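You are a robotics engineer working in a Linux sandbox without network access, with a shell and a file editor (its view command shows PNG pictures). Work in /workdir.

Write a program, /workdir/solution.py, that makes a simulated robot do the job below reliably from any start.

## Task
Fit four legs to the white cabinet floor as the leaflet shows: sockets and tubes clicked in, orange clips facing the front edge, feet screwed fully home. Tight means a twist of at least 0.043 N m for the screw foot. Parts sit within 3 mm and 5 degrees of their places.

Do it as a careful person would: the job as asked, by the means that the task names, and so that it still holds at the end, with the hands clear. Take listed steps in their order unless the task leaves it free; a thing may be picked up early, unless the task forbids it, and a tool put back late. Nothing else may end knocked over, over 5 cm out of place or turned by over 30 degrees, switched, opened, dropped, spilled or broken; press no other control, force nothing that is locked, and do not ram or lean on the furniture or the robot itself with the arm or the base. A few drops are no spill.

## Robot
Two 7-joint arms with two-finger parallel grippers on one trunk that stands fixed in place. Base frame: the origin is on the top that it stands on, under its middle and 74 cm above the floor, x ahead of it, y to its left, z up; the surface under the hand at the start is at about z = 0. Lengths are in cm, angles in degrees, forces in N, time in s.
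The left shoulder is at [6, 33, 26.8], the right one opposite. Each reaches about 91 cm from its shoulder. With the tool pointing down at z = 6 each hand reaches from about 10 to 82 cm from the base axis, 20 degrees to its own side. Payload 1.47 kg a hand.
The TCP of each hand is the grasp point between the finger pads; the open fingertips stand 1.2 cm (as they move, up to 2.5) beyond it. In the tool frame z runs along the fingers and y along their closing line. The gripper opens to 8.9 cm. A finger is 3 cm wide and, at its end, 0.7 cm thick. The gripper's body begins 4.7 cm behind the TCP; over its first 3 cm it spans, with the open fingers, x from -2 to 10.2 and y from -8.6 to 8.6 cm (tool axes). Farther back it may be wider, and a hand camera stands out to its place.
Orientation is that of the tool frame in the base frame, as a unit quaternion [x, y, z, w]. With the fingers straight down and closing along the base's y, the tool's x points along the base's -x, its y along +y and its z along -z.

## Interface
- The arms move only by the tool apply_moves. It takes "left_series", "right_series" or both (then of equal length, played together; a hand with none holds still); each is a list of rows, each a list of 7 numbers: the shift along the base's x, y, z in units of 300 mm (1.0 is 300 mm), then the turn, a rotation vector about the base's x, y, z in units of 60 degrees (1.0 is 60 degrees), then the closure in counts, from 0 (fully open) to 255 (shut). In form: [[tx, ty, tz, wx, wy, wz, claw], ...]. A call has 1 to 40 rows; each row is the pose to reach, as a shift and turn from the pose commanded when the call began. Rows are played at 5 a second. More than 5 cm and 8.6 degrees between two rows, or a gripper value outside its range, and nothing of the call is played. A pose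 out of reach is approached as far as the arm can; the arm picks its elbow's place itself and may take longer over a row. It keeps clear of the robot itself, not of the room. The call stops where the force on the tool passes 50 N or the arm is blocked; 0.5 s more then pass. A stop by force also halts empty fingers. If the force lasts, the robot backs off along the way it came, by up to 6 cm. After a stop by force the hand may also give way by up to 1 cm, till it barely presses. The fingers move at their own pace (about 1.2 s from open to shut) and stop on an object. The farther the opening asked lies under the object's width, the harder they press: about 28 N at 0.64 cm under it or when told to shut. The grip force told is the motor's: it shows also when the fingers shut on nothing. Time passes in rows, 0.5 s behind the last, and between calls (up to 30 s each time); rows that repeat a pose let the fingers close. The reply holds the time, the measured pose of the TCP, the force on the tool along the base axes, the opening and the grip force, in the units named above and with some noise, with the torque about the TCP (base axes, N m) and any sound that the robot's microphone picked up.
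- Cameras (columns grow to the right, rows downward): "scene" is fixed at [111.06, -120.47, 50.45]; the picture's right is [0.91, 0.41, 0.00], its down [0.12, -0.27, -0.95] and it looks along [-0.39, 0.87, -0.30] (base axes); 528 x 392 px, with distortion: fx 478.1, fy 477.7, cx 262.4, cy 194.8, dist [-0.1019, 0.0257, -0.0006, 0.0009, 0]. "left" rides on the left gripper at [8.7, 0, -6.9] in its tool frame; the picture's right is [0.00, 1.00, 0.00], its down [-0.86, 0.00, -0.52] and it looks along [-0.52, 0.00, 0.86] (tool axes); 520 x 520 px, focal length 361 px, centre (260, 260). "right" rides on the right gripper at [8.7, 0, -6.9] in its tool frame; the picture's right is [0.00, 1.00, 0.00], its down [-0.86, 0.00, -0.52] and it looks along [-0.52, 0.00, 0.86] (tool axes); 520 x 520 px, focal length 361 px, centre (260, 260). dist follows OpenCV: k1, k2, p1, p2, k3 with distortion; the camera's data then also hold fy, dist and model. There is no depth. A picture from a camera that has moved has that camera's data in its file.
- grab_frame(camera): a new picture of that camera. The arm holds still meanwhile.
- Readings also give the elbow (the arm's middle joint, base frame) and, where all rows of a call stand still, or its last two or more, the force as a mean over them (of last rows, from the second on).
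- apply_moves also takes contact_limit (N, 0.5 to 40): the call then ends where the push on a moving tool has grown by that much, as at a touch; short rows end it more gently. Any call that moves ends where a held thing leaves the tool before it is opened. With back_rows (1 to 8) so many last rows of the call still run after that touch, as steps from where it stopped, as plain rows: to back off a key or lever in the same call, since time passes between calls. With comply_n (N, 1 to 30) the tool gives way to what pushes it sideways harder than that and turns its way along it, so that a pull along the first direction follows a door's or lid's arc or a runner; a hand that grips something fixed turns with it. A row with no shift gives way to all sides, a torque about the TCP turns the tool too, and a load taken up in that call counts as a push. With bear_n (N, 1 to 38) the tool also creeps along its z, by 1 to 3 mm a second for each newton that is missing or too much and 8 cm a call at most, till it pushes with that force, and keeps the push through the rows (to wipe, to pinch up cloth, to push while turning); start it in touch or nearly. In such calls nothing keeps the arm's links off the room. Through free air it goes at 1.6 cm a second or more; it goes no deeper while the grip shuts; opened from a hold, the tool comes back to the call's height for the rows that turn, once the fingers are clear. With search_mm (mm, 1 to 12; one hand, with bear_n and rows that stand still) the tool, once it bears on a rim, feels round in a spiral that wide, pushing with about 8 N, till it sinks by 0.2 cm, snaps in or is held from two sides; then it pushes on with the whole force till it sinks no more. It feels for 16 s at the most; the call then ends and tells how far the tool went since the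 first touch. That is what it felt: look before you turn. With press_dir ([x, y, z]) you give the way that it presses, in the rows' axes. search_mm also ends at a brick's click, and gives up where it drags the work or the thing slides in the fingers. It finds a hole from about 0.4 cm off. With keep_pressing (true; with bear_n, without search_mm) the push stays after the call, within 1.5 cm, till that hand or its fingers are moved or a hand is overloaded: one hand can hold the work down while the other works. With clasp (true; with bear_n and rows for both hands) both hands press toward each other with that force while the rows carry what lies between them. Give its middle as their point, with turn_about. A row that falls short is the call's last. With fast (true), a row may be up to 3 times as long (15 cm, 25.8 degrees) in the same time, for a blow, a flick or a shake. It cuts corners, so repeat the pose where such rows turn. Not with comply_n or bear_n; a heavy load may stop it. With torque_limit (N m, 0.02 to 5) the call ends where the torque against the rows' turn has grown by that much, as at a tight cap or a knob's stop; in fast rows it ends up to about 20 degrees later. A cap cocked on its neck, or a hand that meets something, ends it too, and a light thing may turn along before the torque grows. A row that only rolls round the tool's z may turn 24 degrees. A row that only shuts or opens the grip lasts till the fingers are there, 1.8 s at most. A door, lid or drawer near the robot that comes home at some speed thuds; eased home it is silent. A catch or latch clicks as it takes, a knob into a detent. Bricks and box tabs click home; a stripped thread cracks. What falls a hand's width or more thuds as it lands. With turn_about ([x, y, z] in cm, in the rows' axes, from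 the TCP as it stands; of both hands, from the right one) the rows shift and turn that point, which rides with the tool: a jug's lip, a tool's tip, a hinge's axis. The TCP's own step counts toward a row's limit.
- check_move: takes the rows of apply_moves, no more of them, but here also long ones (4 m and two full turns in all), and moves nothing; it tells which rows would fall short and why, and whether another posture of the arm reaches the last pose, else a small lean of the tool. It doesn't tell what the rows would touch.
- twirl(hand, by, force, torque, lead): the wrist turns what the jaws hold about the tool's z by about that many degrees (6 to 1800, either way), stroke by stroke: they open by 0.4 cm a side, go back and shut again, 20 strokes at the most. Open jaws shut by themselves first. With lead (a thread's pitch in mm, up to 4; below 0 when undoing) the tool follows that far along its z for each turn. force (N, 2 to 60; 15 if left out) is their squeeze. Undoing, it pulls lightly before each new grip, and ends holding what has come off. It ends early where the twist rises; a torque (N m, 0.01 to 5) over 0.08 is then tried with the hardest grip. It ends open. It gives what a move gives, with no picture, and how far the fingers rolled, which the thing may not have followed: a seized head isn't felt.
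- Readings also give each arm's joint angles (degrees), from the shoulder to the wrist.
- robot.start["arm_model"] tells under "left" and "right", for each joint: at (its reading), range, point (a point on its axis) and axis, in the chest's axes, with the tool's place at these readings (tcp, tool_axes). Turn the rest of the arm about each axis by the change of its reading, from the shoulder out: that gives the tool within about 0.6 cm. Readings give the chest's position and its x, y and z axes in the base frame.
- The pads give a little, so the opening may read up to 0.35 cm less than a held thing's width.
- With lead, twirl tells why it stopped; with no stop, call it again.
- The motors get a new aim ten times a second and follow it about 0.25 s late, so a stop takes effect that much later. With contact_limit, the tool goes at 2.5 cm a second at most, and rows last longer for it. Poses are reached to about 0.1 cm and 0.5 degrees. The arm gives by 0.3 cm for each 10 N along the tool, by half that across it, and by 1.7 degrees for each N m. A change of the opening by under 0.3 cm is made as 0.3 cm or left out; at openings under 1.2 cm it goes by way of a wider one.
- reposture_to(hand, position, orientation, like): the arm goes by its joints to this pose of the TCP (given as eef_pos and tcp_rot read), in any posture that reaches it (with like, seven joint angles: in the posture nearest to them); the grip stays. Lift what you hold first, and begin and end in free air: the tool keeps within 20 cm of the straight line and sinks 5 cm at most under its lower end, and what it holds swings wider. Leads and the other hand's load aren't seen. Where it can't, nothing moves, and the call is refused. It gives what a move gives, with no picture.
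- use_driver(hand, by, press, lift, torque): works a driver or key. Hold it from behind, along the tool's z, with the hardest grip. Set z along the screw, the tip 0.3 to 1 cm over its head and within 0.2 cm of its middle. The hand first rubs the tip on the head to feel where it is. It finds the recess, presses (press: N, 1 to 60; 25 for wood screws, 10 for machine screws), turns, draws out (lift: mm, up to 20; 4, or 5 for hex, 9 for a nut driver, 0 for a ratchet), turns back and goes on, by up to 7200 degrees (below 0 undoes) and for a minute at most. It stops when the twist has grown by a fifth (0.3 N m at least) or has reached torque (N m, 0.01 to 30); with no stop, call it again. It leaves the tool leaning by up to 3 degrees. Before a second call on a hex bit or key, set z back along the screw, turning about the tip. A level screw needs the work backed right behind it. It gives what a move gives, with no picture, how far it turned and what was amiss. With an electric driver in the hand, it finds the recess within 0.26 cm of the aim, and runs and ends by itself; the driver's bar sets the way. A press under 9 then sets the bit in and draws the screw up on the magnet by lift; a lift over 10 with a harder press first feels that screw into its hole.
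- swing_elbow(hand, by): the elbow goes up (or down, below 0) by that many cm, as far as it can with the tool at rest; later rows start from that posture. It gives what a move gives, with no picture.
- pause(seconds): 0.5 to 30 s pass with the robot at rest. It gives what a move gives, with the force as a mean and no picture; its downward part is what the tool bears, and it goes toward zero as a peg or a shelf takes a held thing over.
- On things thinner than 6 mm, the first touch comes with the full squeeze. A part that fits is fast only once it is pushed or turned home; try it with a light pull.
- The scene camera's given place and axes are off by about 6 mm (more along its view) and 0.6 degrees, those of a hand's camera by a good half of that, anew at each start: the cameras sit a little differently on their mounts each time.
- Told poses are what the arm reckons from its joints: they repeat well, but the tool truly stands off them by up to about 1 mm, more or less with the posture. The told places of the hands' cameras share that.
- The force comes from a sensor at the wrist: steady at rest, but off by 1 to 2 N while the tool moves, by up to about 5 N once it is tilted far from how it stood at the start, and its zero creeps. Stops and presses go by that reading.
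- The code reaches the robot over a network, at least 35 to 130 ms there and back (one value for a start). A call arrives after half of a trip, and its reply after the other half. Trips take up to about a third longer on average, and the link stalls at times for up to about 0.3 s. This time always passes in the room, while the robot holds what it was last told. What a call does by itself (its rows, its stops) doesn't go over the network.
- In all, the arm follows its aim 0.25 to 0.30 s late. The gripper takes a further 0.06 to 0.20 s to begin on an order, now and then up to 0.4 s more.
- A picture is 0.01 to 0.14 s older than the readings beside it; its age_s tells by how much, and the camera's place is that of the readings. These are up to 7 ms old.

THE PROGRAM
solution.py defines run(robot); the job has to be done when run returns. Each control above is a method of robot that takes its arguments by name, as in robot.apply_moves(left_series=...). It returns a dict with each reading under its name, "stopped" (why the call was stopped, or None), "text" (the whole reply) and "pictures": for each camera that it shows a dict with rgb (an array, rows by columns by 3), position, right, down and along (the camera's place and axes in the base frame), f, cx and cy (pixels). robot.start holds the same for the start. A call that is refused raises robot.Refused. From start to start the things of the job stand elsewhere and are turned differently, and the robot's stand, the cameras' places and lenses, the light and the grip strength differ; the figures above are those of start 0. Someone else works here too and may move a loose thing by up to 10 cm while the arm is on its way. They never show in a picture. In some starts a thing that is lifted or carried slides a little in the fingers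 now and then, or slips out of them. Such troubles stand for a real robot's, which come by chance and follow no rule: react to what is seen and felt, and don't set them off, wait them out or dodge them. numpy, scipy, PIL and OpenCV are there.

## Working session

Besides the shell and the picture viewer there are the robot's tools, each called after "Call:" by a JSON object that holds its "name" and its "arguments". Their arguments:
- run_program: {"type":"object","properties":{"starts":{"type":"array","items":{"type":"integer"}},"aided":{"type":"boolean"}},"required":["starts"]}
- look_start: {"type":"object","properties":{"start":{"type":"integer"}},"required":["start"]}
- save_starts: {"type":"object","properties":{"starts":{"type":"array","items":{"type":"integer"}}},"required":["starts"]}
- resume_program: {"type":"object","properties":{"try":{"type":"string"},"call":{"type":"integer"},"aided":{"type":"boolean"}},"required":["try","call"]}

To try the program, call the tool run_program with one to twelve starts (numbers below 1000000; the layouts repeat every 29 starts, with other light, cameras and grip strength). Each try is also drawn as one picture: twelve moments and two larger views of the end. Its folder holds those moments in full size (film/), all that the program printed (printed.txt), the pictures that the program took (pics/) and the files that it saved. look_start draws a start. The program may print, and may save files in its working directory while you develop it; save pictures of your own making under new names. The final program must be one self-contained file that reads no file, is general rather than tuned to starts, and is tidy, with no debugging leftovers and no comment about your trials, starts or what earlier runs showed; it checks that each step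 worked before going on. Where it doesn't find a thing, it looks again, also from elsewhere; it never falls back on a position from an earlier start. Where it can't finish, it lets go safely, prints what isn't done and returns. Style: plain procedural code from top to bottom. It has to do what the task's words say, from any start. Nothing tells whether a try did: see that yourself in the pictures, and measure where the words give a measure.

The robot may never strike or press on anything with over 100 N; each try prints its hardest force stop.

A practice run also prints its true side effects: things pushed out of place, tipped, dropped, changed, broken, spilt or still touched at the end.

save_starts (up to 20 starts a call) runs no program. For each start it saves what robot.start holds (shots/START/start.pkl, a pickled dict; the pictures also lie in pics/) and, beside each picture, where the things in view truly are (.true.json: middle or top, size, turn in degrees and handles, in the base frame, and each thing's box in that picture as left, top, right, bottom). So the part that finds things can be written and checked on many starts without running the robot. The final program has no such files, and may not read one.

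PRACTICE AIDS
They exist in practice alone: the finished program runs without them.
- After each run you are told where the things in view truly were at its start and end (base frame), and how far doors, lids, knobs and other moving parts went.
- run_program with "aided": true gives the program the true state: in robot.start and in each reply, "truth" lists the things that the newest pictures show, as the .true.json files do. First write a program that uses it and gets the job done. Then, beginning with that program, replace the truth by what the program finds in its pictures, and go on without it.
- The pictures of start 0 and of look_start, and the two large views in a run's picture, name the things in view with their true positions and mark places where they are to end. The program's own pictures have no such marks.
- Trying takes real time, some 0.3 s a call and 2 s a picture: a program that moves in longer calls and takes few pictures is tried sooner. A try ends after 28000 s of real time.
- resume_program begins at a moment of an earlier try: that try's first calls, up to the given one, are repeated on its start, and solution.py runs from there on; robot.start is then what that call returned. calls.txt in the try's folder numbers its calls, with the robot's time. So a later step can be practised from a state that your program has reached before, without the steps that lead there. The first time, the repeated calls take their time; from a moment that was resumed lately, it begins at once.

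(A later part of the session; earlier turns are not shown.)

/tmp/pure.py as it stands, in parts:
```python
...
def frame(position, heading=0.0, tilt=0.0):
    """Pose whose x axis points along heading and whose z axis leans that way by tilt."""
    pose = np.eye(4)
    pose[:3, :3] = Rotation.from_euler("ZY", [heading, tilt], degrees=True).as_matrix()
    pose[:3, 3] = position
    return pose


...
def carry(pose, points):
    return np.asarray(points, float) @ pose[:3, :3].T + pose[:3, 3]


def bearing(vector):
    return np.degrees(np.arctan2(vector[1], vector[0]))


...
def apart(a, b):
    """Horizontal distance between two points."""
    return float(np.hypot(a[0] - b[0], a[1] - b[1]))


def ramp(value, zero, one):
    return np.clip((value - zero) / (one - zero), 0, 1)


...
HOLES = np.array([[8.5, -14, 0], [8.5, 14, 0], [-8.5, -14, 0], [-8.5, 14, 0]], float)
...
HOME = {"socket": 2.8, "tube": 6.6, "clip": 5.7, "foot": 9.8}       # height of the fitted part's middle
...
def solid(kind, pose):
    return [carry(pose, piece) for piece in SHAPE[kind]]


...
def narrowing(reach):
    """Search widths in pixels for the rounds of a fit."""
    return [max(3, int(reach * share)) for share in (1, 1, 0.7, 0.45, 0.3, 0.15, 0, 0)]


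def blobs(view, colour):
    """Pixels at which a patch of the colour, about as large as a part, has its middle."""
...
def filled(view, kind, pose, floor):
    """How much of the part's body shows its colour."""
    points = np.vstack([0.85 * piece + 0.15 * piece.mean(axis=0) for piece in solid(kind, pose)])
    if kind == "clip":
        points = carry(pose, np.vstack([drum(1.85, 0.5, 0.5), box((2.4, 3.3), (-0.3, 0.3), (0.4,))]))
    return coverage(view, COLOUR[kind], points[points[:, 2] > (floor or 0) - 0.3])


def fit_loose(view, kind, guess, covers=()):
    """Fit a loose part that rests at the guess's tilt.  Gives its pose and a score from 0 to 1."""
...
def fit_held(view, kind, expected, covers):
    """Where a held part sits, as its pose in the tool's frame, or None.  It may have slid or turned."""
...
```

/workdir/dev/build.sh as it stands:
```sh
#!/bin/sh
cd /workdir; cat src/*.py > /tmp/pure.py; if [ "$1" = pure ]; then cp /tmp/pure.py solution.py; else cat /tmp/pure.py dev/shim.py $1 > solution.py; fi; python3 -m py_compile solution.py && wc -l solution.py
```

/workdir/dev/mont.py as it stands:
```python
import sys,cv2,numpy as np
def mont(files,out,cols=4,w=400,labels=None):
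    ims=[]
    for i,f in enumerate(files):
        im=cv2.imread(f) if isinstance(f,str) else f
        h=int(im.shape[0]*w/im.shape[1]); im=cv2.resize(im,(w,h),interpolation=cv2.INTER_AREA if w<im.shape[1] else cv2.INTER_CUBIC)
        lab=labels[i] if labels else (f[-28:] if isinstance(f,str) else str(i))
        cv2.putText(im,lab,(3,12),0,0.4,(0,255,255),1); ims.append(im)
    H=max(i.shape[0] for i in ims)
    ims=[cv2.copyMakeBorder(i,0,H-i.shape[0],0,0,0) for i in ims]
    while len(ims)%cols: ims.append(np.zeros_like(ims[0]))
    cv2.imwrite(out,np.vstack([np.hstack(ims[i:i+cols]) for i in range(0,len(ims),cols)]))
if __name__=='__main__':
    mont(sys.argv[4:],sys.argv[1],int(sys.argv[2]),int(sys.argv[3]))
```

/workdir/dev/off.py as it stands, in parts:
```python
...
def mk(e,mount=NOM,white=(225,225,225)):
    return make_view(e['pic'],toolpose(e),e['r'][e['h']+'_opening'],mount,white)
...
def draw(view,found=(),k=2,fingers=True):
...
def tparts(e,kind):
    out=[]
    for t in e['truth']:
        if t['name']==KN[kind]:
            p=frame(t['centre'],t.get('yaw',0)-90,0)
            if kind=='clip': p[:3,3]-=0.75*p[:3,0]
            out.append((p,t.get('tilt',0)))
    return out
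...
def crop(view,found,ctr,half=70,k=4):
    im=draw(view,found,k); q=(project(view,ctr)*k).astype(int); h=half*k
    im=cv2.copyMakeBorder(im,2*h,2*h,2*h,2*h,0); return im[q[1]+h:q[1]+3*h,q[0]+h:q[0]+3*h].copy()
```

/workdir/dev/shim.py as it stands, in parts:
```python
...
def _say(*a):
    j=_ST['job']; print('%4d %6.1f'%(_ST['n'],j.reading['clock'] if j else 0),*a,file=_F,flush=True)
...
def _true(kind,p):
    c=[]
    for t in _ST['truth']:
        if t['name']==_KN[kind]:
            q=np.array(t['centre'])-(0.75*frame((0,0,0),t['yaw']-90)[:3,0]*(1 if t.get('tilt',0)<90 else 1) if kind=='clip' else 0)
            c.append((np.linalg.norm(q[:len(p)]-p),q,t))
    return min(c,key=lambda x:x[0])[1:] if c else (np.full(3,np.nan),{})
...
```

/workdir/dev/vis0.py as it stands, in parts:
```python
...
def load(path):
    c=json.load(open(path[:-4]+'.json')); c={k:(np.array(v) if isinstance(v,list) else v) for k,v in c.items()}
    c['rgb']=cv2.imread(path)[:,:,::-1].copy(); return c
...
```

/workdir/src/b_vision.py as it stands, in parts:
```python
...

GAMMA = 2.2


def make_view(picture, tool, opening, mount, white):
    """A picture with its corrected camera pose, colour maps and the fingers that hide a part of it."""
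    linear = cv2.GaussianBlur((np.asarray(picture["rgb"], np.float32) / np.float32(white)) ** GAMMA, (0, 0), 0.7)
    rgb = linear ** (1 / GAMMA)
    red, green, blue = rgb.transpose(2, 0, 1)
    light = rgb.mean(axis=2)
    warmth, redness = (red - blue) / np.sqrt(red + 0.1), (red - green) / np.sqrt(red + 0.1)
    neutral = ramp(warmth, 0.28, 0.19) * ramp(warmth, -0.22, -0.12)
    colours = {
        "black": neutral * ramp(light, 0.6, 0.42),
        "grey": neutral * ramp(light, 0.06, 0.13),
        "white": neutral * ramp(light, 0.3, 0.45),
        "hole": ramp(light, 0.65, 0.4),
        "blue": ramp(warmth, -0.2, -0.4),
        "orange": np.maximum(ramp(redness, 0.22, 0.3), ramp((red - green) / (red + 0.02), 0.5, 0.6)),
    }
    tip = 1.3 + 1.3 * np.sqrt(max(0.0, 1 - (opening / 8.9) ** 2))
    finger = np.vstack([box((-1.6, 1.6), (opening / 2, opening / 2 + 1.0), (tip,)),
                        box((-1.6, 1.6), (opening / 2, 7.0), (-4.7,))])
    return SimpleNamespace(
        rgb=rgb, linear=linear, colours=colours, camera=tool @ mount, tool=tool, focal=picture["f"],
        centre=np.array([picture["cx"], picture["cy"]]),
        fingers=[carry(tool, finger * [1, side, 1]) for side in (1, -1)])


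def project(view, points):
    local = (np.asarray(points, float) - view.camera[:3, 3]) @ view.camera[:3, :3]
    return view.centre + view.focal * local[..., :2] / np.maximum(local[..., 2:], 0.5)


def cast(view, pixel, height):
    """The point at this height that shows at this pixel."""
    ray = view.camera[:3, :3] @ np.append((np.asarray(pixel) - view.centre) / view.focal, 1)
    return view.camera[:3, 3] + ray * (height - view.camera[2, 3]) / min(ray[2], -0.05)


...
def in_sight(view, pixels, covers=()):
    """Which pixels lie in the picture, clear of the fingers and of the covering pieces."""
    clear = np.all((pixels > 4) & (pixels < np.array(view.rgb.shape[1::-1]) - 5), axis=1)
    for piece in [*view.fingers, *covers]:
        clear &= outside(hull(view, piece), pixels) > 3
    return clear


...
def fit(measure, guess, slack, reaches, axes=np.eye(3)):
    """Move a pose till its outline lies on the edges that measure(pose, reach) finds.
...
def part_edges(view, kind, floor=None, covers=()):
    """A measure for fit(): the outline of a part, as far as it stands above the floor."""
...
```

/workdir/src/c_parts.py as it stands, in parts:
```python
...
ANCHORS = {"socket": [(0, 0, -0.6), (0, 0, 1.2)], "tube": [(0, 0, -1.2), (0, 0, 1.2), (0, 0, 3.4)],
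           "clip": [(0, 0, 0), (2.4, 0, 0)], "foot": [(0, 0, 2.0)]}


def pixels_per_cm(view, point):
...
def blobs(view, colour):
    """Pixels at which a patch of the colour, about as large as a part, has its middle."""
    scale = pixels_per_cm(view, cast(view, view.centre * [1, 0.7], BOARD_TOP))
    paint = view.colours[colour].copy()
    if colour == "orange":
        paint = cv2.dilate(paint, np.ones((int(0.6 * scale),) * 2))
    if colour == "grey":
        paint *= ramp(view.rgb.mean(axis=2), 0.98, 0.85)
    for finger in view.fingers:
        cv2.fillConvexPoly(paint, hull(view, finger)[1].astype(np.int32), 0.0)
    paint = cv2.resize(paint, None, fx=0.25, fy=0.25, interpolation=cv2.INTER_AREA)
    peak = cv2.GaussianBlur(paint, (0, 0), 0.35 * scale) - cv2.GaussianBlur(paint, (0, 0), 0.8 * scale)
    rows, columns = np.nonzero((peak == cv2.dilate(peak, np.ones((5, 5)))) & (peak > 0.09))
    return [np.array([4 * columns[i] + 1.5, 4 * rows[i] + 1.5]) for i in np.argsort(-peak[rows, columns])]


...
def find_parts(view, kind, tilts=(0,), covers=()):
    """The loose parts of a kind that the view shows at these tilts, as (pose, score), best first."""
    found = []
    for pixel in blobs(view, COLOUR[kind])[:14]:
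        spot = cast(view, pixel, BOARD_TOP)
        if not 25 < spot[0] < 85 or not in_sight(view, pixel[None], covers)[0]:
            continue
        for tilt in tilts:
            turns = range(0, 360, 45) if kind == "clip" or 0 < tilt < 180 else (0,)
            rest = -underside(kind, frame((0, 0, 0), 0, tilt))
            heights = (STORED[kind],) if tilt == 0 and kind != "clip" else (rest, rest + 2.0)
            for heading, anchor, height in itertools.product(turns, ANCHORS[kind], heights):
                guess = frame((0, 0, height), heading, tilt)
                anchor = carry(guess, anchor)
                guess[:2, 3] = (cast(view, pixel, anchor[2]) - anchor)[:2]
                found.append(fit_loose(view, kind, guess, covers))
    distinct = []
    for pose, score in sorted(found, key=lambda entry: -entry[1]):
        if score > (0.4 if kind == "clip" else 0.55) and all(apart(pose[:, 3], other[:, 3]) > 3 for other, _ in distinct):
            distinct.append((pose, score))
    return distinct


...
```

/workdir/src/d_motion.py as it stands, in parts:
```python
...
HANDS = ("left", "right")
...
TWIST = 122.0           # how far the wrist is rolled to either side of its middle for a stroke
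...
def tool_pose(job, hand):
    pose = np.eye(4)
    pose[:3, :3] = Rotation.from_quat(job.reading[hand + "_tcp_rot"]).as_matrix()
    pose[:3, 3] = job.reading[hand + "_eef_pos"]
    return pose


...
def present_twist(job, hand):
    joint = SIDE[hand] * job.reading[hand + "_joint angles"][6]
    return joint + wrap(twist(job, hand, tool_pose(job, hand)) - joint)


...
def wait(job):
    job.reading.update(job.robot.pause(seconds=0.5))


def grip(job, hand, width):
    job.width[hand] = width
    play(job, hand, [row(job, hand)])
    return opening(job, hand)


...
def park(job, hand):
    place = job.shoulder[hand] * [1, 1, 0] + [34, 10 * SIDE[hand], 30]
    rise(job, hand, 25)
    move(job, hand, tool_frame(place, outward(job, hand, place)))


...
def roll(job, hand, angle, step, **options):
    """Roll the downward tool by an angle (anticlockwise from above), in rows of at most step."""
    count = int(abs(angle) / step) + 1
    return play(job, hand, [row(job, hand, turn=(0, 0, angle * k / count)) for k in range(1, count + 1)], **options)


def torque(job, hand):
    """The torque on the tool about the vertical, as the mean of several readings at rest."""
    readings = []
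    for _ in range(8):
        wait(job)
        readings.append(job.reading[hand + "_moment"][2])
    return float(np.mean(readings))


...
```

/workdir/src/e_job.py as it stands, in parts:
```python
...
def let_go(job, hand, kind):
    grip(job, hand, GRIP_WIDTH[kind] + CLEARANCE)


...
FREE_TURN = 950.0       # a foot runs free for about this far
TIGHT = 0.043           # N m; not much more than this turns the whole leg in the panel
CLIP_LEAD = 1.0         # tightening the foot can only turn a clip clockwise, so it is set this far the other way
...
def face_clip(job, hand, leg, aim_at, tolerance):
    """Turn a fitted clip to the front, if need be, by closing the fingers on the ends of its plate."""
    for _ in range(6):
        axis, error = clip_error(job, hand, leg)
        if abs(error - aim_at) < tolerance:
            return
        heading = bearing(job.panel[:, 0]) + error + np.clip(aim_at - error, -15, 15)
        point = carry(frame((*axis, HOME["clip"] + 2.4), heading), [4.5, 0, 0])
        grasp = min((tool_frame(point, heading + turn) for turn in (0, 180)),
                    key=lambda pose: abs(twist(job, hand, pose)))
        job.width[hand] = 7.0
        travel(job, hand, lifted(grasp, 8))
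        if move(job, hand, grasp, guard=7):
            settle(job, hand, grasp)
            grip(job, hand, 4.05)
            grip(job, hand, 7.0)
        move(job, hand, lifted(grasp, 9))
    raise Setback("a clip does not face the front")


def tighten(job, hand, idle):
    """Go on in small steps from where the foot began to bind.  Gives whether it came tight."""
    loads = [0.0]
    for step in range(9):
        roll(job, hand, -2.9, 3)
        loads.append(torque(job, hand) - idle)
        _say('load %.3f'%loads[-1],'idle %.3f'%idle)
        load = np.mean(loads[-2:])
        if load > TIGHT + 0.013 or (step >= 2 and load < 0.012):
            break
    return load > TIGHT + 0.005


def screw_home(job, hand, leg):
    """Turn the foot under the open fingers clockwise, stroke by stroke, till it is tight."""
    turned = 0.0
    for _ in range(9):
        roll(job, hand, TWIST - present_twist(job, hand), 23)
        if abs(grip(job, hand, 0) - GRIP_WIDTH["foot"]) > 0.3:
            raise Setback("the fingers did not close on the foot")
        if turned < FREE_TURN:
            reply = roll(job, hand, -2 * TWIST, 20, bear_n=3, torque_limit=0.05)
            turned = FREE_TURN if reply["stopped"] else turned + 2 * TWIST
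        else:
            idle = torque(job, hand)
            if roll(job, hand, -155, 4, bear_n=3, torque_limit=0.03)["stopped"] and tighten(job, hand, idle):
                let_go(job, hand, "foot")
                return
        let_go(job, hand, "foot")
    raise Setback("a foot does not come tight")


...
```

View /workdir/runs/017_start14/film.png

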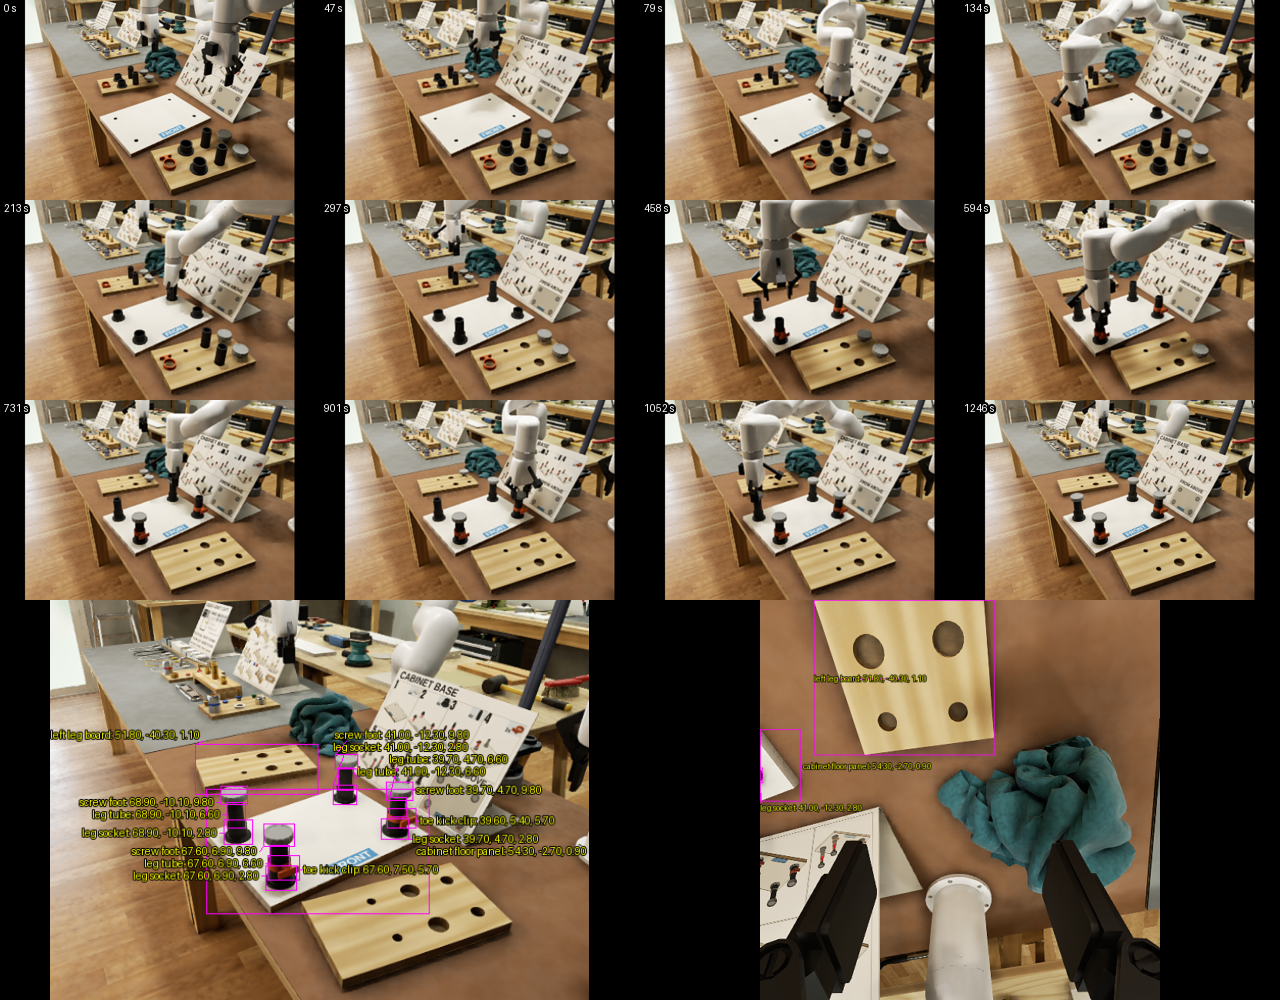

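```bash
cd /workdir; ls runs/017_start14/film | head -20; grep -A3 -E 'clip turn -1[2-6]' runs/017_start15/dbg.txt | cut -c1-260 | head -14; grep -B3 '!! take' runs/017_start15/dbg.txt | cut -c1-200; grep -E 'contact_limit.: 15' runs/017*/dbg.txt | cut -c1-220; python3 - <<'E'
import cv2,glob,numpy as np
F=sorted(glob.glob('/workdir/runs/017_start14/film/*.png')); a=cv2.imread(F[0]); b=cv2.imread(F[3]); c=cv2.imread(F[11]); print(a.shape)
cv2.imwrite('/workdir/pics/m1.png',np.vstack([np.hstack([a,b]),np.hstack([c,cv2.absdiff(a,c)])]))
E
```

```text
00_0s.png
01_47s.png
02_79s.png
03_134s.png
04_213s.png
05_297s.png
06_458s.png
07_594s.png
08_731s.png
09_901s.png
10_1052s.png
11_1246s.png
 742 1096.4   clip turn -12.8 true -13.0 [ 44.23 -20.86   5.7 ]
 753 1117.3   leg 1 [ 44.17 -20.91] local [0. 0.] err [ 0.07 -0.01] panel err [ 0.03 -0.01] 0.3 [52.3, -6.7, 0.9] -89.0
 753 1117.3   clip turn -13.1 true -13.0 [ 44.23 -20.96   5.7 ]
 767 1140.9   leg 1 [ 44.15 -20.94] local [ 0.01 -0.  ] err [ 0.05 -0.04] panel err [ 0.   -0.04] 0.3 [52.3, -6.7, 0.9] -89.0
 767 1140.9   clip turn -14.7 true -15.0 [ 44.23 -20.98   5.7 ]
 781 1164.6   leg 1 [ 44.26 -21.  ] local [-0.02  0.01] err [ 0.16 -0.1 ] panel err [ 0.13 -0.11] 0.4 [52.3, -6.7, 0.9] -89.0
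 781 1164.6   clip turn -14.7 true -15.0 [ 44.23 -20.98   5.7 ]
 792 1186.0   leg 1 [ 44.17 -20.93] local [0.01 0.  ] err [-0.03 -0.03] panel err [ 0.05 -0.05] 0.3 [52.3, -6.7, 0.9] -89.0
 792 1186.0   clip turn -16.3 true -16.0 [ 44.22 -20.99   5.7 ]
 804 1208.0   leg 1 [ 44.21 -20.95] local [-0.01  0.01] err [ 0.01 -0.05] panel err [ 0.1  -0.07] 0.3 [52.3, -6.7, 0.9] -89.0
 804 1208.0   clip turn -16.3 true -16.0 [ 44.22 -20.99   5.7 ]
 814 1225.1 !! face_clip a clip does not face the front
 438  683.9   found foot z36 [('[43.63 18.97  2.74]', 0, 0, 0.78, '[ 0.03  0.07 -0.16]')]
 438  683.9 ok search ['left', 'foot']
 441  687.7   found foot z14 []
 441  687.7 !! take the foot is no longer where it was
 445  692.4   found foot z36 [('[43.76 18.85  3.03]', 0, 0, 0.57, '[ 0.16 -0.05  0.13]')]
 445  692.4 ok search ['left', 'foot']
 448  695.9   found foot z14 []
 448  695.9 !! take the foot is no longer where it was
(400, 640, 3)
```

View /workdir/pics/m1.png

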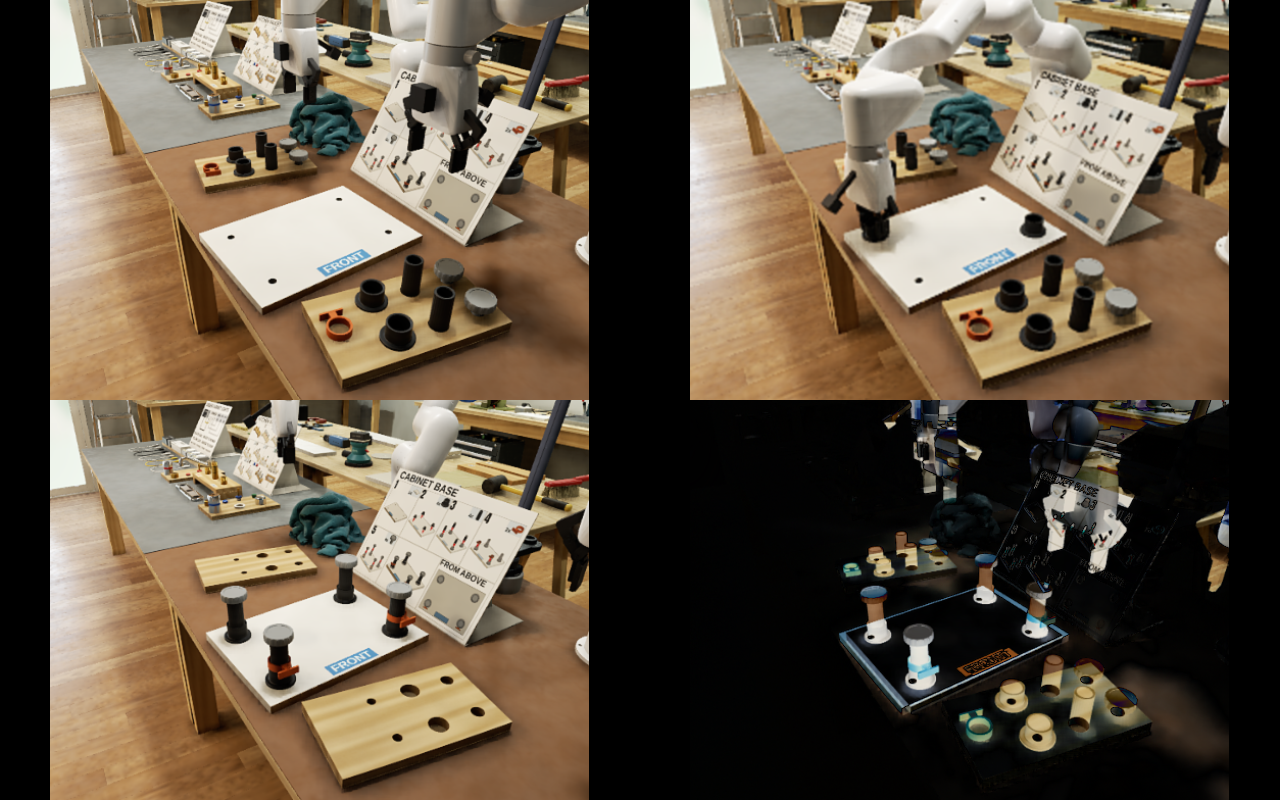

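```bash
cd /workdir; cat > /tmp/x.py <<'E'
def assemble(job):
    _ST['job']=job
    for h in HANDS: park(job,h); print(job.reading[h+'_joint angles'],job.reading[h+'_elbow'])
E
dev/build.sh /tmp/x.py; python3 - <<'E'
exec(open('/workdir/dev/off.py').read())
for s in (14,2,9,7):
    L=pickle.load(open(f'runs/017_start{s}/log.pkl','rb'))
    T=[(t['centre'],t['yaw']) for e in L for t in e['truth'] if 'leaflet' in t['name']]; print(s,T[0],T[-1])
ims=[]
L=pickle.load(open('runs/017_start15/log.pkl','rb'))
for e in L:
    if e['n'] in (441,):
        v=mk(e,e['mount'],e['white']); P=min([p for p,_ in tparts(e,'foot')],key=lambda p:apart(p[:,3],v.tool[:,3]))
        pose,sc=fit_loose(v,'foot',P); print(P[:3,3],pose[:3,3],sc,filled(v,'foot',pose,2.2),[cast(v,b,4.9) for b in blobs(v,'grey')])
        ims.append(cv2.resize(draw(v,[part_edges(v,'foot',2.2)(P,3)]),(520,520)))
        ims.append(cv2.cvtColor((v.colours['grey']*255).astype(np.uint8),cv2.COLOR_GRAY2BGR))
L=pickle.load(open('runs/017_start7/log.pkl','rb'))
for e in L:
    if e['n'] in (685,):
        v=mk(e,e['mount'],e['white']); P=min([p for p,_ in tparts(e,'foot')],key=lambda p:np.linalg.norm(p[:3,3]-v.tool[:3,3]))
        ims.append(cv2.resize(draw(v,[part_edges(v,'foot')(P,3)]),(520,520)))
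        print(fit(part_edges(v,'foot'),P,[.5,.1,.5,0,0,0],narrowing(8),v.tool[:3,:3])[1])
        H=fit_held(v,'foot',np.linalg.inv(v.tool)@P,())
        print(H[:3,3])
        ims.append(cv2.resize(draw(v,[part_edges(v,'foot')(v.tool@H,3)]),(520,520)))
cv2.imwrite('pics/m1.png',np.vstack([np.hstack(ims[:2]),np.hstack(ims[2:4])]))
E
```

```text
1035 solution.py
14 ([19.6, -6.1, 13.3], 90.0) ([19.6, -6.1, 13.3], 90.0)
2 ([23.1, -9.2, 13.3], 93.0) ([23.1, -9.2, 13.3], 93.0)
9 ([19.3, -5.3, 13.3], 96.0) ([19.3, -5.3, 13.3], 96.0)
7 ([22.7, -0.9, 13.3], 86.0) ([22.7, -0.9, 13.3], 86.0)
[43.6 18.9  2.9] [43.92 18.83  3.13] 0.43385140559849683 1.0 [array([31.03,  6.65,  4.9 ]), array([43.99, 19.24,  4.9 ]), array([18.05, 30.47,  4.9 ]), array([51.35, 17.84,  4.9 ]), array([52.71, 13.68,  4.9 ]), array([46.61,  7.63,  4.9 ]), array([45.  , 13.03,  4.9 ]), array([26.18, 19.33,  4.9 ]), array([51.62, 24.21,  4.9 ]), array([35.47, 26.36,  4.9 ]), array([36.82, 16.28,  4.9 ])]
0.49805770656773457
[0.69 0.02 2.41]
```

Call:
{"name": "run_program", "arguments": {"starts": [14], "aided": true}}

```text
start 14: the program ran to its end; ended at 14 s after 6 calls; force stops 0; side effects: none; picture: runs/018_start14/film.png
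truly, at the start (base frame, cm): cabinet floor panel middle [55.7, -3.1, 0.9], turned -176.0 degrees; toe kick clip middle [63.6, -41.3, 2.9], turned 171.0 degrees; toe kick clip middle [65.5, 22.4, 2.9], turned -9.0 degrees; leg socket middle [55.1, -45.2, 3.2], turned 81.0 degrees; leg tube middle [47.7, -44.1, 4.7], turned 81.0 degrees; screw foot middle [40.1, -43.0, 2.9], turned 81.0 degrees; leg socket middle [57.2, 20.1, 3.2], turned 81.0 degrees; leg tube middle [49.8, 21.3, 4.7], turned 81.0 degrees; screw foot middle [42.2, 22.6, 2.9], turned 81.0 degrees; leg socket middle [56.5, -36.5, 3.2], turned 81.0 degrees; leg tube middle [49.0, -35.4, 4.7], turned 81.0 degrees; screw foot middle [41.4, -34.3, 2.9], turned 81.0 degrees; leg socket middle [58.7, 28.8, 3.2], turned 81.0 degrees; leg tube middle [51.3, 30.0, 4.7], turned 81.0 degrees; screw foot middle [43.7, 31.3, 2.9], turned 81.0 degrees; right leg board middle [54.0, 25.1, 1.1], turned 81.0 degrees
truly, at the end (base frame, cm): cabinet floor panel middle [55.7, -3.1, 0.9], turned -176.0 degrees; toe kick clip middle [63.6, -41.3, 2.9], turned 171.0 degrees; toe kick clip middle [65.5, 22.4, 2.9], turned -9.0 degrees; leg socket middle [55.1, -45.2, 3.2], turned 81.0 degrees; leg tube middle [47.7, -44.1, 4.7], turned 81.0 degrees; screw foot middle [40.1, -43.0, 2.9], turned 81.0 degrees; leg socket middle [57.2, 20.1, 3.2], turned 81.0 degrees; leg tube middle [49.8, 21.3, 4.7], turned 81.0 degrees; screw foot middle [42.2, 22.6, 2.9], turned 81.0 degrees; leg socket middle [56.5, -36.5, 3.2], turned 81.0 degrees; leg tube middle [49.0, -35.4, 4.7], turned 81.0 degrees; screw foot middle [41.4, -34.3, 2.9], turned 81.0 degrees; leg socket middle [58.7, 28.8, 3.2], turned 81.0 degrees; leg tube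 middle [51.3, 30.0, 4.7], turned 81.0 degrees; screw foot middle [43.7, 31.3, 2.9], turned 81.0 degrees; left leg board middle [51.8, -40.3, 1.1], turned 81.0 degrees
[-7.0, -24.5, -7.8, 128.4, -3.3, 75.8, 3.3] [-1.4, 32.8, 55.61]
[19.4, -28.4, -28.8, 128.2, -13.4, 77.5, 12.8] [-2.51, -38.7, 54.8]
All four legs are fitted.
```

View /workdir/pics/m1.png

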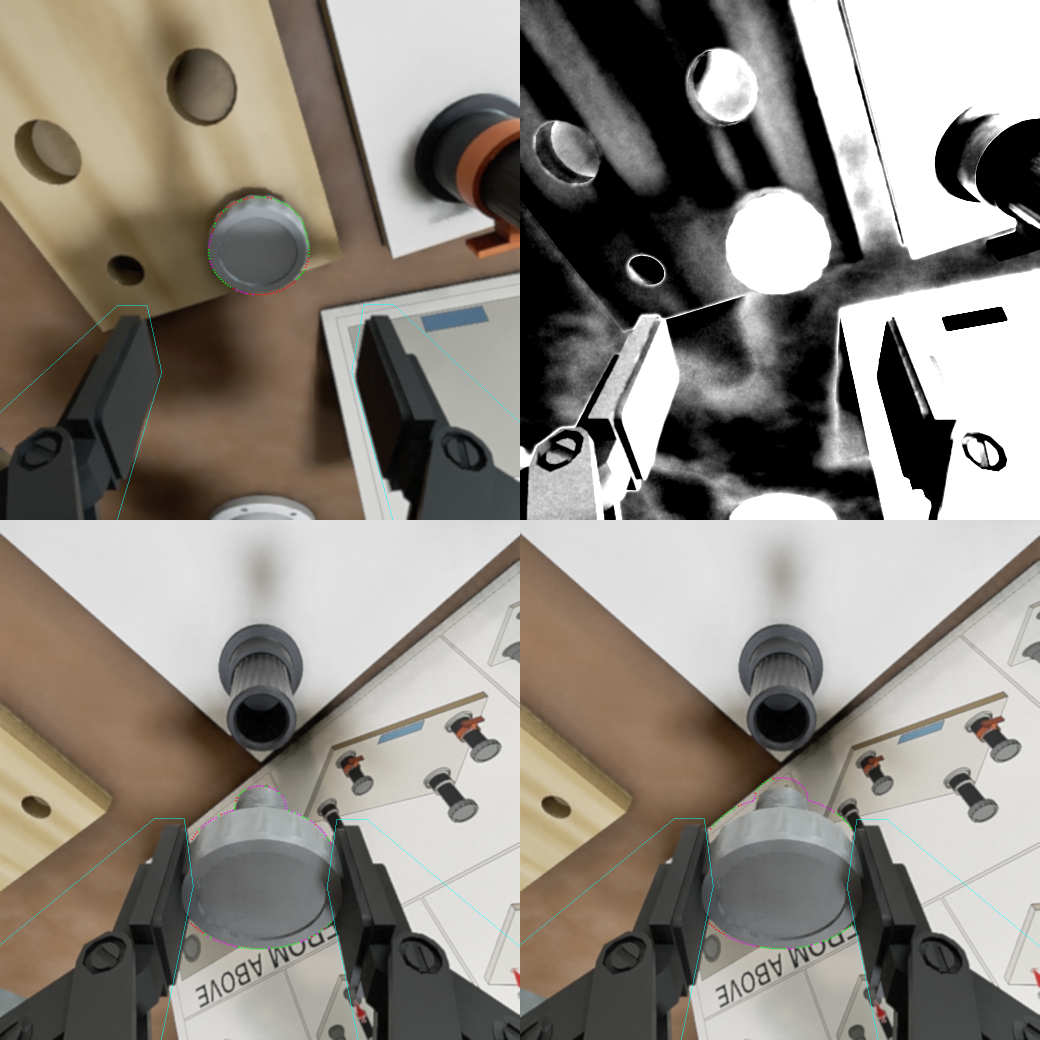

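```bash
cd /workdir; grep -n -E "torque_limit|ok screw|ok fit_part \['foot" runs/017_start3/dbg.txt | head -8 | cut -c1-200; cat > /tmp/x.py <<'E'
def yaws(job,h):
    r=job.robot.grab_frame(camera=h); p=tool_pose(job,h)[:2,3]
    return [_true(k,p)[1].get('yaw') for k in ('socket','tube','clip','foot')]
def assemble(job):
    _ST['job']=job; h='left' if job.reading['left_eef_pos'][2]<15 else 'right'; job.working=h; job.width[h]=7.2
    let_go(job,h,'foot'); roll(job,h,TWIST-present_twist(job,h),23); grip(job,h,0); idle=torque(job,h); t0=present_twist(job,h)
    print('idle %.3f'%idle,yaws(job,h))
    roll(job,h,-60,4,bear_n=3)
    for i in range(22):
        roll(job,h,-2.9,3); a=job.reading[h+'_moment'][2]-idle; F=job.reading[h+'_wrist_force']
        R=[]
        for k in range(8): wait(job); R.append(job.reading[h+'_moment'][2]-idle)
        print('%.0f'%(976+t0-present_twist(job,h)),'%.3f %.3f %.3f'%(a,np.mean(R[:4]),np.mean(R[4:])),F,yaws(job,h))
    let_go(job,h,'foot'); print('idle %.3f'%torque(job,h),yaws(job,h))
E
dev/build.sh /tmp/x.py
```

```text
159: 313  485.4 ok fit_part ['foot', 1]
160: 316  489.4      . l 13 {'bear_n': 3, 'torque_limit': 0.05} [56.78, 7.31, 13.39] F [-1.7, 1.4, 3.4] M [0.0, 0.12, 0.01] o 5.13 q7 -127.4  []
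161: 320  499.2      . l 13 {'bear_n': 3, 'torque_limit': 0.05} [56.79, 7.34, 13.02] F [-1.8, 1.2, 3.3] M [0.09, 0.21, 0.02] o 5.13 q7 -124.0  []
162: 324  508.6      . l 13 {'bear_n': 3, 'torque_limit': 0.05} [56.78, 7.34, 12.64] F [-0.8, 2.0, 0.1] M [0.11, 0.11, 0.0] o 5.07 q7 -122.5  []
163: 328  518.5      . l 13 {'bear_n': 3, 'torque_limit': 0.05} [56.76, 7.35, 12.32] F [-0.2, -0.2, 0.6] M [0.01, 0.02, 0.0] o 5.01 q7 -120.9  []
164: 340  537.2      . l 39 {'bear_n': 3, 'torque_limit': 0.03} [56.73, 7.34, 12.16] F [0.8, 0.6, 0.6] M [-0.03, 0.07, -0.03] o 5.07 q7 31.2 stopped in row 23 (left hand): the torque grew by the amoun
173: 413  620.2 ok screw_home ['left', 1]
186: 437  651.1 ok fit_part ['foot', 3]
1046 solution.py
```

Call:
{"name": "resume_program", "arguments": {"try": "runs/017_start3", "call": 328, "aided": true}}

```text
start 3: the program ran to its end; ended at 768 s after 245 calls; force stops 0; side effects: none; picture: runs/019_start3/film.png
truly, at the start (base frame, cm): cabinet floor panel middle [50.9, -7.9, 0.9], turned 95.0 degrees; toe kick clip middle [63.0, -39.8, 2.9], turned -170.0 degrees; toe kick clip middle [68.8, 25.1, 2.9], turned -4.0 degrees; leg socket middle [56.2, -46.2, 3.2], turned 100.0 degrees; leg tube middle [48.9, -47.5, 4.7], turned 100.0 degrees; screw foot middle [41.3, -48.9, 2.9], turned 100.0 degrees; leg socket middle [60.8, 21.9, 3.2], turned 86.0 degrees; leg tube middle [53.3, 22.4, 4.7], turned 86.0 degrees; screw foot middle [40.4, 22.6, 2.5], turned 61.0 degrees; leg socket middle [54.7, -37.5, 3.2], turned 100.0 degrees; leg tube middle [47.3, -38.9, 4.7], turned 100.0 degrees; screw foot middle [39.7, -40.2, 2.9], turned 100.0 degrees; leg socket middle [61.3, 30.7, 3.2], turned 86.0 degrees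; leg tube middle [53.8, 31.2, 4.7], turned 86.0 degrees; screw foot middle [46.2, 31.6, 2.9], turned 86.0 degrees; leg leaflet middle [21.8, -5.4, 13.3], turned 91.0 degrees
truly, at the end (base frame, cm): cabinet floor panel middle [49.7, -7.5, 0.9], turned 96.0 degrees; toe kick clip middle [60.3, -20.5, 5.7], turned 98.0 degrees; toe kick clip middle [57.4, 7.1, 5.7], turned 75.0 degrees; leg socket middle [42.8, -22.4, 2.8], turned 131.0 degrees; leg tube middle [42.8, -22.4, 6.6], turned 135.0 degrees; screw foot middle [41.3, -48.9, 2.9], turned 100.0 degrees; leg socket middle [39.7, 5.5, 2.8], turned 60.0 degrees; leg tube middle [39.7, 5.5, 6.6], turned 60.0 degrees; screw foot middle [56.7, 7.3, 9.8], turned 30.0 degrees; leg socket middle [59.7, -20.5, 2.8], turned 119.0 degrees; leg tube middle [59.7, -20.5, 6.6], turned 121.0 degrees; screw foot middle [39.7, -40.2, 2.9], turned 100.0 degrees; leg socket middle [56.6, 7.3, 2.8], turned 41.0 degrees; leg tube middle [56.6, 7.3, 6.6], turned 41.0 degrees; screw foot middle [46.2, 31.6, 2.9], turned 86.0 degrees; left leg board middle [51.5, -42.6, 1.1], turned 100.0 degrees
idle 0.006 [62.0, 62.0, 96.0, 155.0]
1039 0.004 0.006 0.004 [-0.1, 0.6, 2.6] [62.0, 62.0, 96.0, 91.0]
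1042 0.014 0.006 0.004 [-0.4, 0.3, 2.8] [62.0, 62.0, 96.0, 89.0]
1045 0.014 0.004 0.004 [-0.1, 0.4, 2.6] [62.0, 62.0, 96.0, 86.0]
1048 0.004 0.004 0.006 [-0.2, 0.5, 2.7] [62.0, 62.0, 96.0, 83.0]
1051 0.014 0.011 0.009 [0.1, 0.5, 3.1] [62.0, 62.0, 96.0, 80.0]
1054 0.014 0.024 0.019 [-0.3, 0.1, 3.0] [62.0, 62.0, 96.0, 77.0]
1056 0.034 0.034 0.026 [-0.2, 0.5, 2.9] [62.0, 62.0, 96.0, 74.0]
1059 0.034 0.034 0.031 [-0.1, 0.7, 2.9] [62.0, 61.0, 96.0, 71.0]
1062 0.044 0.049 0.039 [-0.1, 0.1, 2.7] [62.0, 61.0, 96.0, 68.0]
1065 0.054 0.046 0.041 [-0.4, 0.0, 2.6] [62.0, 61.0, 96.0, 65.0]
1068 0.064 0.049 0.036 [-0.1, 0.4, 2.5] [61.0, 61.0, 96.0, 62.0]
1071 0.074 0.064 0.041 [-0.1, 0.4, 2.7] [61.0, 61.0, 96.0, 60.0]
1074 0.074 0.061 0.049 [-1.9, 1.2, 3.7] [61.0, 61.0, 96.0, 56.0]
1077 0.044 0.031 0.029 [-1.6, 1.9, 3.8] [61.0, 61.0, 95.0, 54.0]
1080 0.074 0.069 0.049 [-0.5, 0.4, 2.5] [61.0, 61.0, 95.0, 51.0]
1082 0.134 0.101 0.074 [-0.4, 0.4, 2.6] [58.0, 58.0, 93.0, 48.0]
1085 0.134 0.096 0.074 [-0.3, 0.5, 2.6] [55.0, 55.0, 90.0, 45.0]
1088 0.134 0.099 0.071 [-0.2, 0.3, 2.9] [53.0, 52.0, 87.0, 42.0]
1091 0.124 0.104 0.081 [-0.3, 0.2, 2.8] [50.0, 49.0, 84.0, 39.0]
1094 0.144 0.109 0.079 [-0.1, 0.7, 2.7] [47.0, 46.0, 81.0, 36.0]
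1097 0.134 0.094 0.071 [0.0, 0.4, 2.7] [44.0, 44.0, 78.0, 33.0]
1100 0.134 0.094 0.071 [-0.3, 0.2, 2.7] [41.0, 41.0, 75.0, 30.0]
idle 0.015 [41.0, 41.0, 75.0, 30.0]
All four legs are fitted.
```

```bash
cd /workdir; python3 - <<'E'
def sub(f,a,b):
    s=open(f).read(); assert s.count(a)==1,(f,a,s.count(a)); open(f,'w').write(s.replace(a,b))
s=open('src/e_job.py').read()
a=s.index('def tighten'); b=s.index('def screw_home')
s=s[:a]+'''def tighten(job, hand, idle):
    """Go on in small steps from where the foot began to bind, up to its stop.  Gives whether it is tight."""
    loads = []
    for _ in range(20):
        loads.append(roll(job, hand, -1.9, 2)[hand + "_moment"][2] - idle)
        load = np.mean(loads[-3:])
        if load > TIGHT + 0.028 or (len(loads) > 4 and load < 0.01):
            break
    _say('load',np.round(loads,2),'idle %.3f'%idle)
    return load > TIGHT + 0.012


'''+s[b:]
s=s.replace("[4.5, 0, 0])","[3.8, 0, 0])")
s=s.replace("# N m; not much more than this turns the whole leg in the panel","# N m; at about three times this the whole leg turns in the panel")
open('src/e_job.py','w').write(s)
sub('src/d_motion.py','''    for _ in range(8):
        wait(job)''','''    for _ in range(6):
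        wait(job)''')
E
cat > dev/t11.py <<'E'
# loose-part benchmark on logs with mounts: python3 dev/t11.py kind 'glob' [every]
exec(open('/workdir/dev/off.py').read())
from multiprocessing import Pool
kind=sys.argv[1]; every=int(sys.argv[3]) if len(sys.argv)>3 else 1
if len(sys.argv)>4: exec(open(sys.argv[4]).read())
def covers(e):
    return [pc for leg in range(4) for k in e['fitted'][leg] for pc in solid(k,frame((*carry(e['panel'],HOLES[leg])[:2],HOME[k]),bearing(e['panel'][:,0])))]
def one(f):
    L=pickle.load(open(f,'rb')); out=[]
    E=[e for e in L if ('take' in e['tag'] or 'search' in e['tag']) and e['panel'] is not None]
    for e in E[::every]:
        v=mk(e,e['mount'],e['white']); C=covers(e); F=find_parts(v,kind,(0,),C); T=tparts(e,kind)
        for p,t in T:
            q=project(v,np.vstack(solid(kind,p)))
            if in_sight(v,q,C).mean()<0.9 or p[2,3]>5 or t>5 or abs(p[2,3]-HOME[kind])<.05 or apart(p[:,3],v.tool[:,3])>(4 if v.tool[2,3]<20 else 25): continue
            s=[(s,apart(P[:,3],p[:,3]),P[2,3]-p[2,3]) for P,s in F if apart(P[:,3],p[:,3])<1.5]
            out.append(('true',v.tool[2,3]>20,f,e['n'],*(s[0] if s else (0,0,0)),p))
        for P,s in F:
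            if not any(apart(P[:,3],p[:,3])<1.5 for p,_ in T): out.append(('false',v.tool[2,3]>20,f,e['n'],s,0,0,P))
    return out
R=sum(Pool(2).map(one,sorted(glob.glob(sys.argv[2]))),[])
for far in (True,False):
    T=[r for r in R if r[0]=='true' and r[1]==far]; Fa=[r for r in R if r[0]=='false' and r[1]==far]
    print('far' if far else 'near',len(T),'low',np.sort([r[4] for r in T])[:10],'med %.2f'%np.median([r[4] for r in T]),'err',np.percentile([r[5] for r in T],[50,90,100]),'dz',np.percentile([r[6] for r in T],[0,50,100]),'| false',np.sort([r[4] for r in Fa])[::-1][:8])
bad=sorted([r for r in R if r[0]=='true'],key=lambda r:r[4])[:12]+sorted([r for r in R if r[0]=='false'],key=lambda r:-r[4])[:6]
ims=[];lab=[]
for w,far,f,n,s,_,_,p in bad:
    e=[e for e in pickle.load(open(f,'rb')) if e['n']==n][0]; v=mk(e,e['mount'],e['white'])
    if w=='true': p,s=fit_loose(v,kind,p)
    ims.append(crop(v,[part_edges(v,kind,None if kind=='clip' else 2.2)(p,3)],p[:3,3],40 if far else 80,3)); lab.append(f'{f[9:16]} {n} {w} {s:.2f}')
mont(ims,'pics/m1.png',6,220,lab)
E
sed -i 's/        if score > (0.4 if kind == "clip" else 0.55) and all(/        if score > SURE[kind] and all(/' src/c_parts.py
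python3 - <<'E'
s=open('/workdir/src/c_parts.py').read()
s=s.replace('''"foot": [(0, 0, 2.0)]}
''','''"foot": [(0, 0, 2.0)]}
SURE = {"socket": 0.55, "tube": 0.55, "clip": 0.4, "foot": 0.55}      # score from which a fit is believed
''')
open('/workdir/src/c_parts.py','w').write(s)
E
echo 'SURE=dict.fromkeys(SURE,0.25)' > /tmp/low.py
time python3 dev/t11.py foot 'runs/01[457]_*/log.pkl' 1 /tmp/low.py
```

```text
far 273 low [0.   0.   0.   0.   0.   0.   0.   0.38 0.43 0.47] med 0.77 err [0.17 0.48 0.97] dz [-1.25 -0.25  0.4 ] | false [0.91 0.88 0.88 0.88 0.88 0.88 0.88 0.87]
near 62 low [0.39 0.43 0.68 0.68 0.74 0.75 0.77 0.78 0.78 0.78] med 0.89 err [0.06 0.11 0.65] dz [-0.15 -0.06  0.64] | false [0.48 0.47 0.46 0.4  0.4  0.4  0.4  0.4 ]
real	0m22.012s
user	0m39.938s
sys	0m1.168s
```

View /workdir/pics/m1.png

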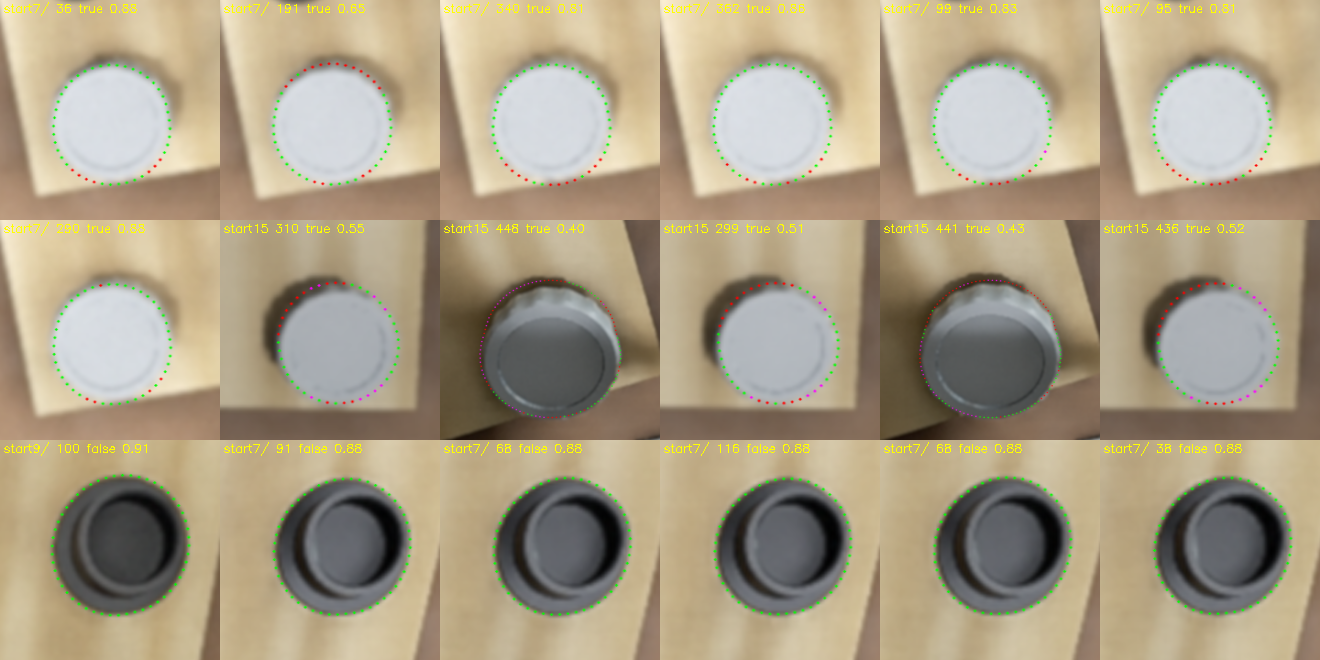

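```bash
cd /workdir; python3 - <<'E'
def sub(f,a,b):
    s=open(f).read(); assert s.count(a)==1,(f,a,s.count(a)); open(f,'w').write(s.replace(a,b))
sub('src/b_vision.py','''"grey": neutral * ramp(light, 0.06, 0.13),''','''"grey": neutral * ramp(light, 0.06, 0.13) * ramp((red - blue) / (red + 0.05), G0, G1),''')
sub('src/b_vision.py','GAMMA = 2.2\n','GAMMA = 2.2\nG0, G1 = 0.25, 0.13\n')
sub('src/c_parts.py','''        paint *= ramp(view.rgb.mean(axis=2), 0.98, 0.85)
''','''        paint *= 1 - 0.5 * ramp(view.rgb.mean(axis=2), 0.8, 0.95)
''')
sub('dev/t11.py',"            if not any(apart(P[:,3],p[:,3])<1.5 for p,_ in T): out","            if not any(apart(P[:,3],p[:,3])<1.5 for p,_ in T) and (kind=='socket' or all('socket' in x for x in e['fitted'])) and (kind in ('socket','tube') or all('tube' in x for x in e['fitted'])): out")
E
for g in "0.25,0.13" "0.3,0.18" "0.2,0.08" "0.16,0.06"; do echo "SURE=dict.fromkeys(SURE,0.25); G0,G1=$g" > /tmp/low.py; echo $g; python3 dev/t11.py foot 'runs/01[457]_*/log.pkl' 1 /tmp/low.py; done
```

```text
0.25,0.13
far 273 low [0.6  0.61 0.62 0.63 0.64 0.65 0.65 0.65 0.66 0.66] med 0.84 err [0.49 0.85 1.1 ] dz [-1.42 -0.71 -0.04] | false [0.44 0.42 0.42 0.42 0.4  0.39 0.39 0.38]
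near 62 low [0.49 0.5  0.52 0.53 0.55 0.59 0.59 0.61 0.63 0.65] med 0.78 err [0.05 0.13 0.39] dz [-0.71 -0.11  0.02] | false [0.31 0.3  0.29]
0.3,0.18
far 273 low [0.63 0.63 0.64 0.64 0.64 0.65 0.65 0.65 0.66 0.67] med 0.81 err [0.43 0.83 1.09] dz [-1.34 -0.57  0.13] | false [0.48 0.45 0.43 0.42 0.42 0.42 0.41 0.4 ]
near 62 low [0.58 0.61 0.68 0.68 0.69 0.7  0.73 0.73 0.75 0.75] med 0.85 err [0.05 0.11 0.17] dz [-0.2  -0.09  0.03] | false [0.32 0.3  0.27]
0.2,0.08
far 273 low [0.53 0.62 0.62 0.63 0.63 0.64 0.64 0.64 0.65 0.65] med 0.87 err [0.51 0.83 1.16] dz [-1.48 -0.87 -0.13] | false [0.44 0.43 0.42 0.42 0.41 0.39 0.39 0.38]
near 62 low [0.34 0.38 0.41 0.41 0.41 0.43 0.43 0.44 0.46 0.48] med 0.72 err [0.1  0.53 0.67] dz [-0.86 -0.13  0.01] | false [0.29 0.27 0.26]
0.16,0.06
far 273 low [0.53 0.55 0.59 0.59 0.59 0.59 0.6  0.6  0.61 0.62] med 0.87 err [0.5  0.81 1.18] dz [-1.5  -0.91 -0.13] | false [0.44 0.43 0.42 0.41 0.39 0.38 0.38 0.37]
near 62 low [0.   0.   0.   0.   0.28 0.3  0.32 0.35 0.37 0.37] med 0.67 err [0.1  0.56 1.17] dz [-1.17 -0.14  0.  ] | false [0.4  0.29 0.28]
```

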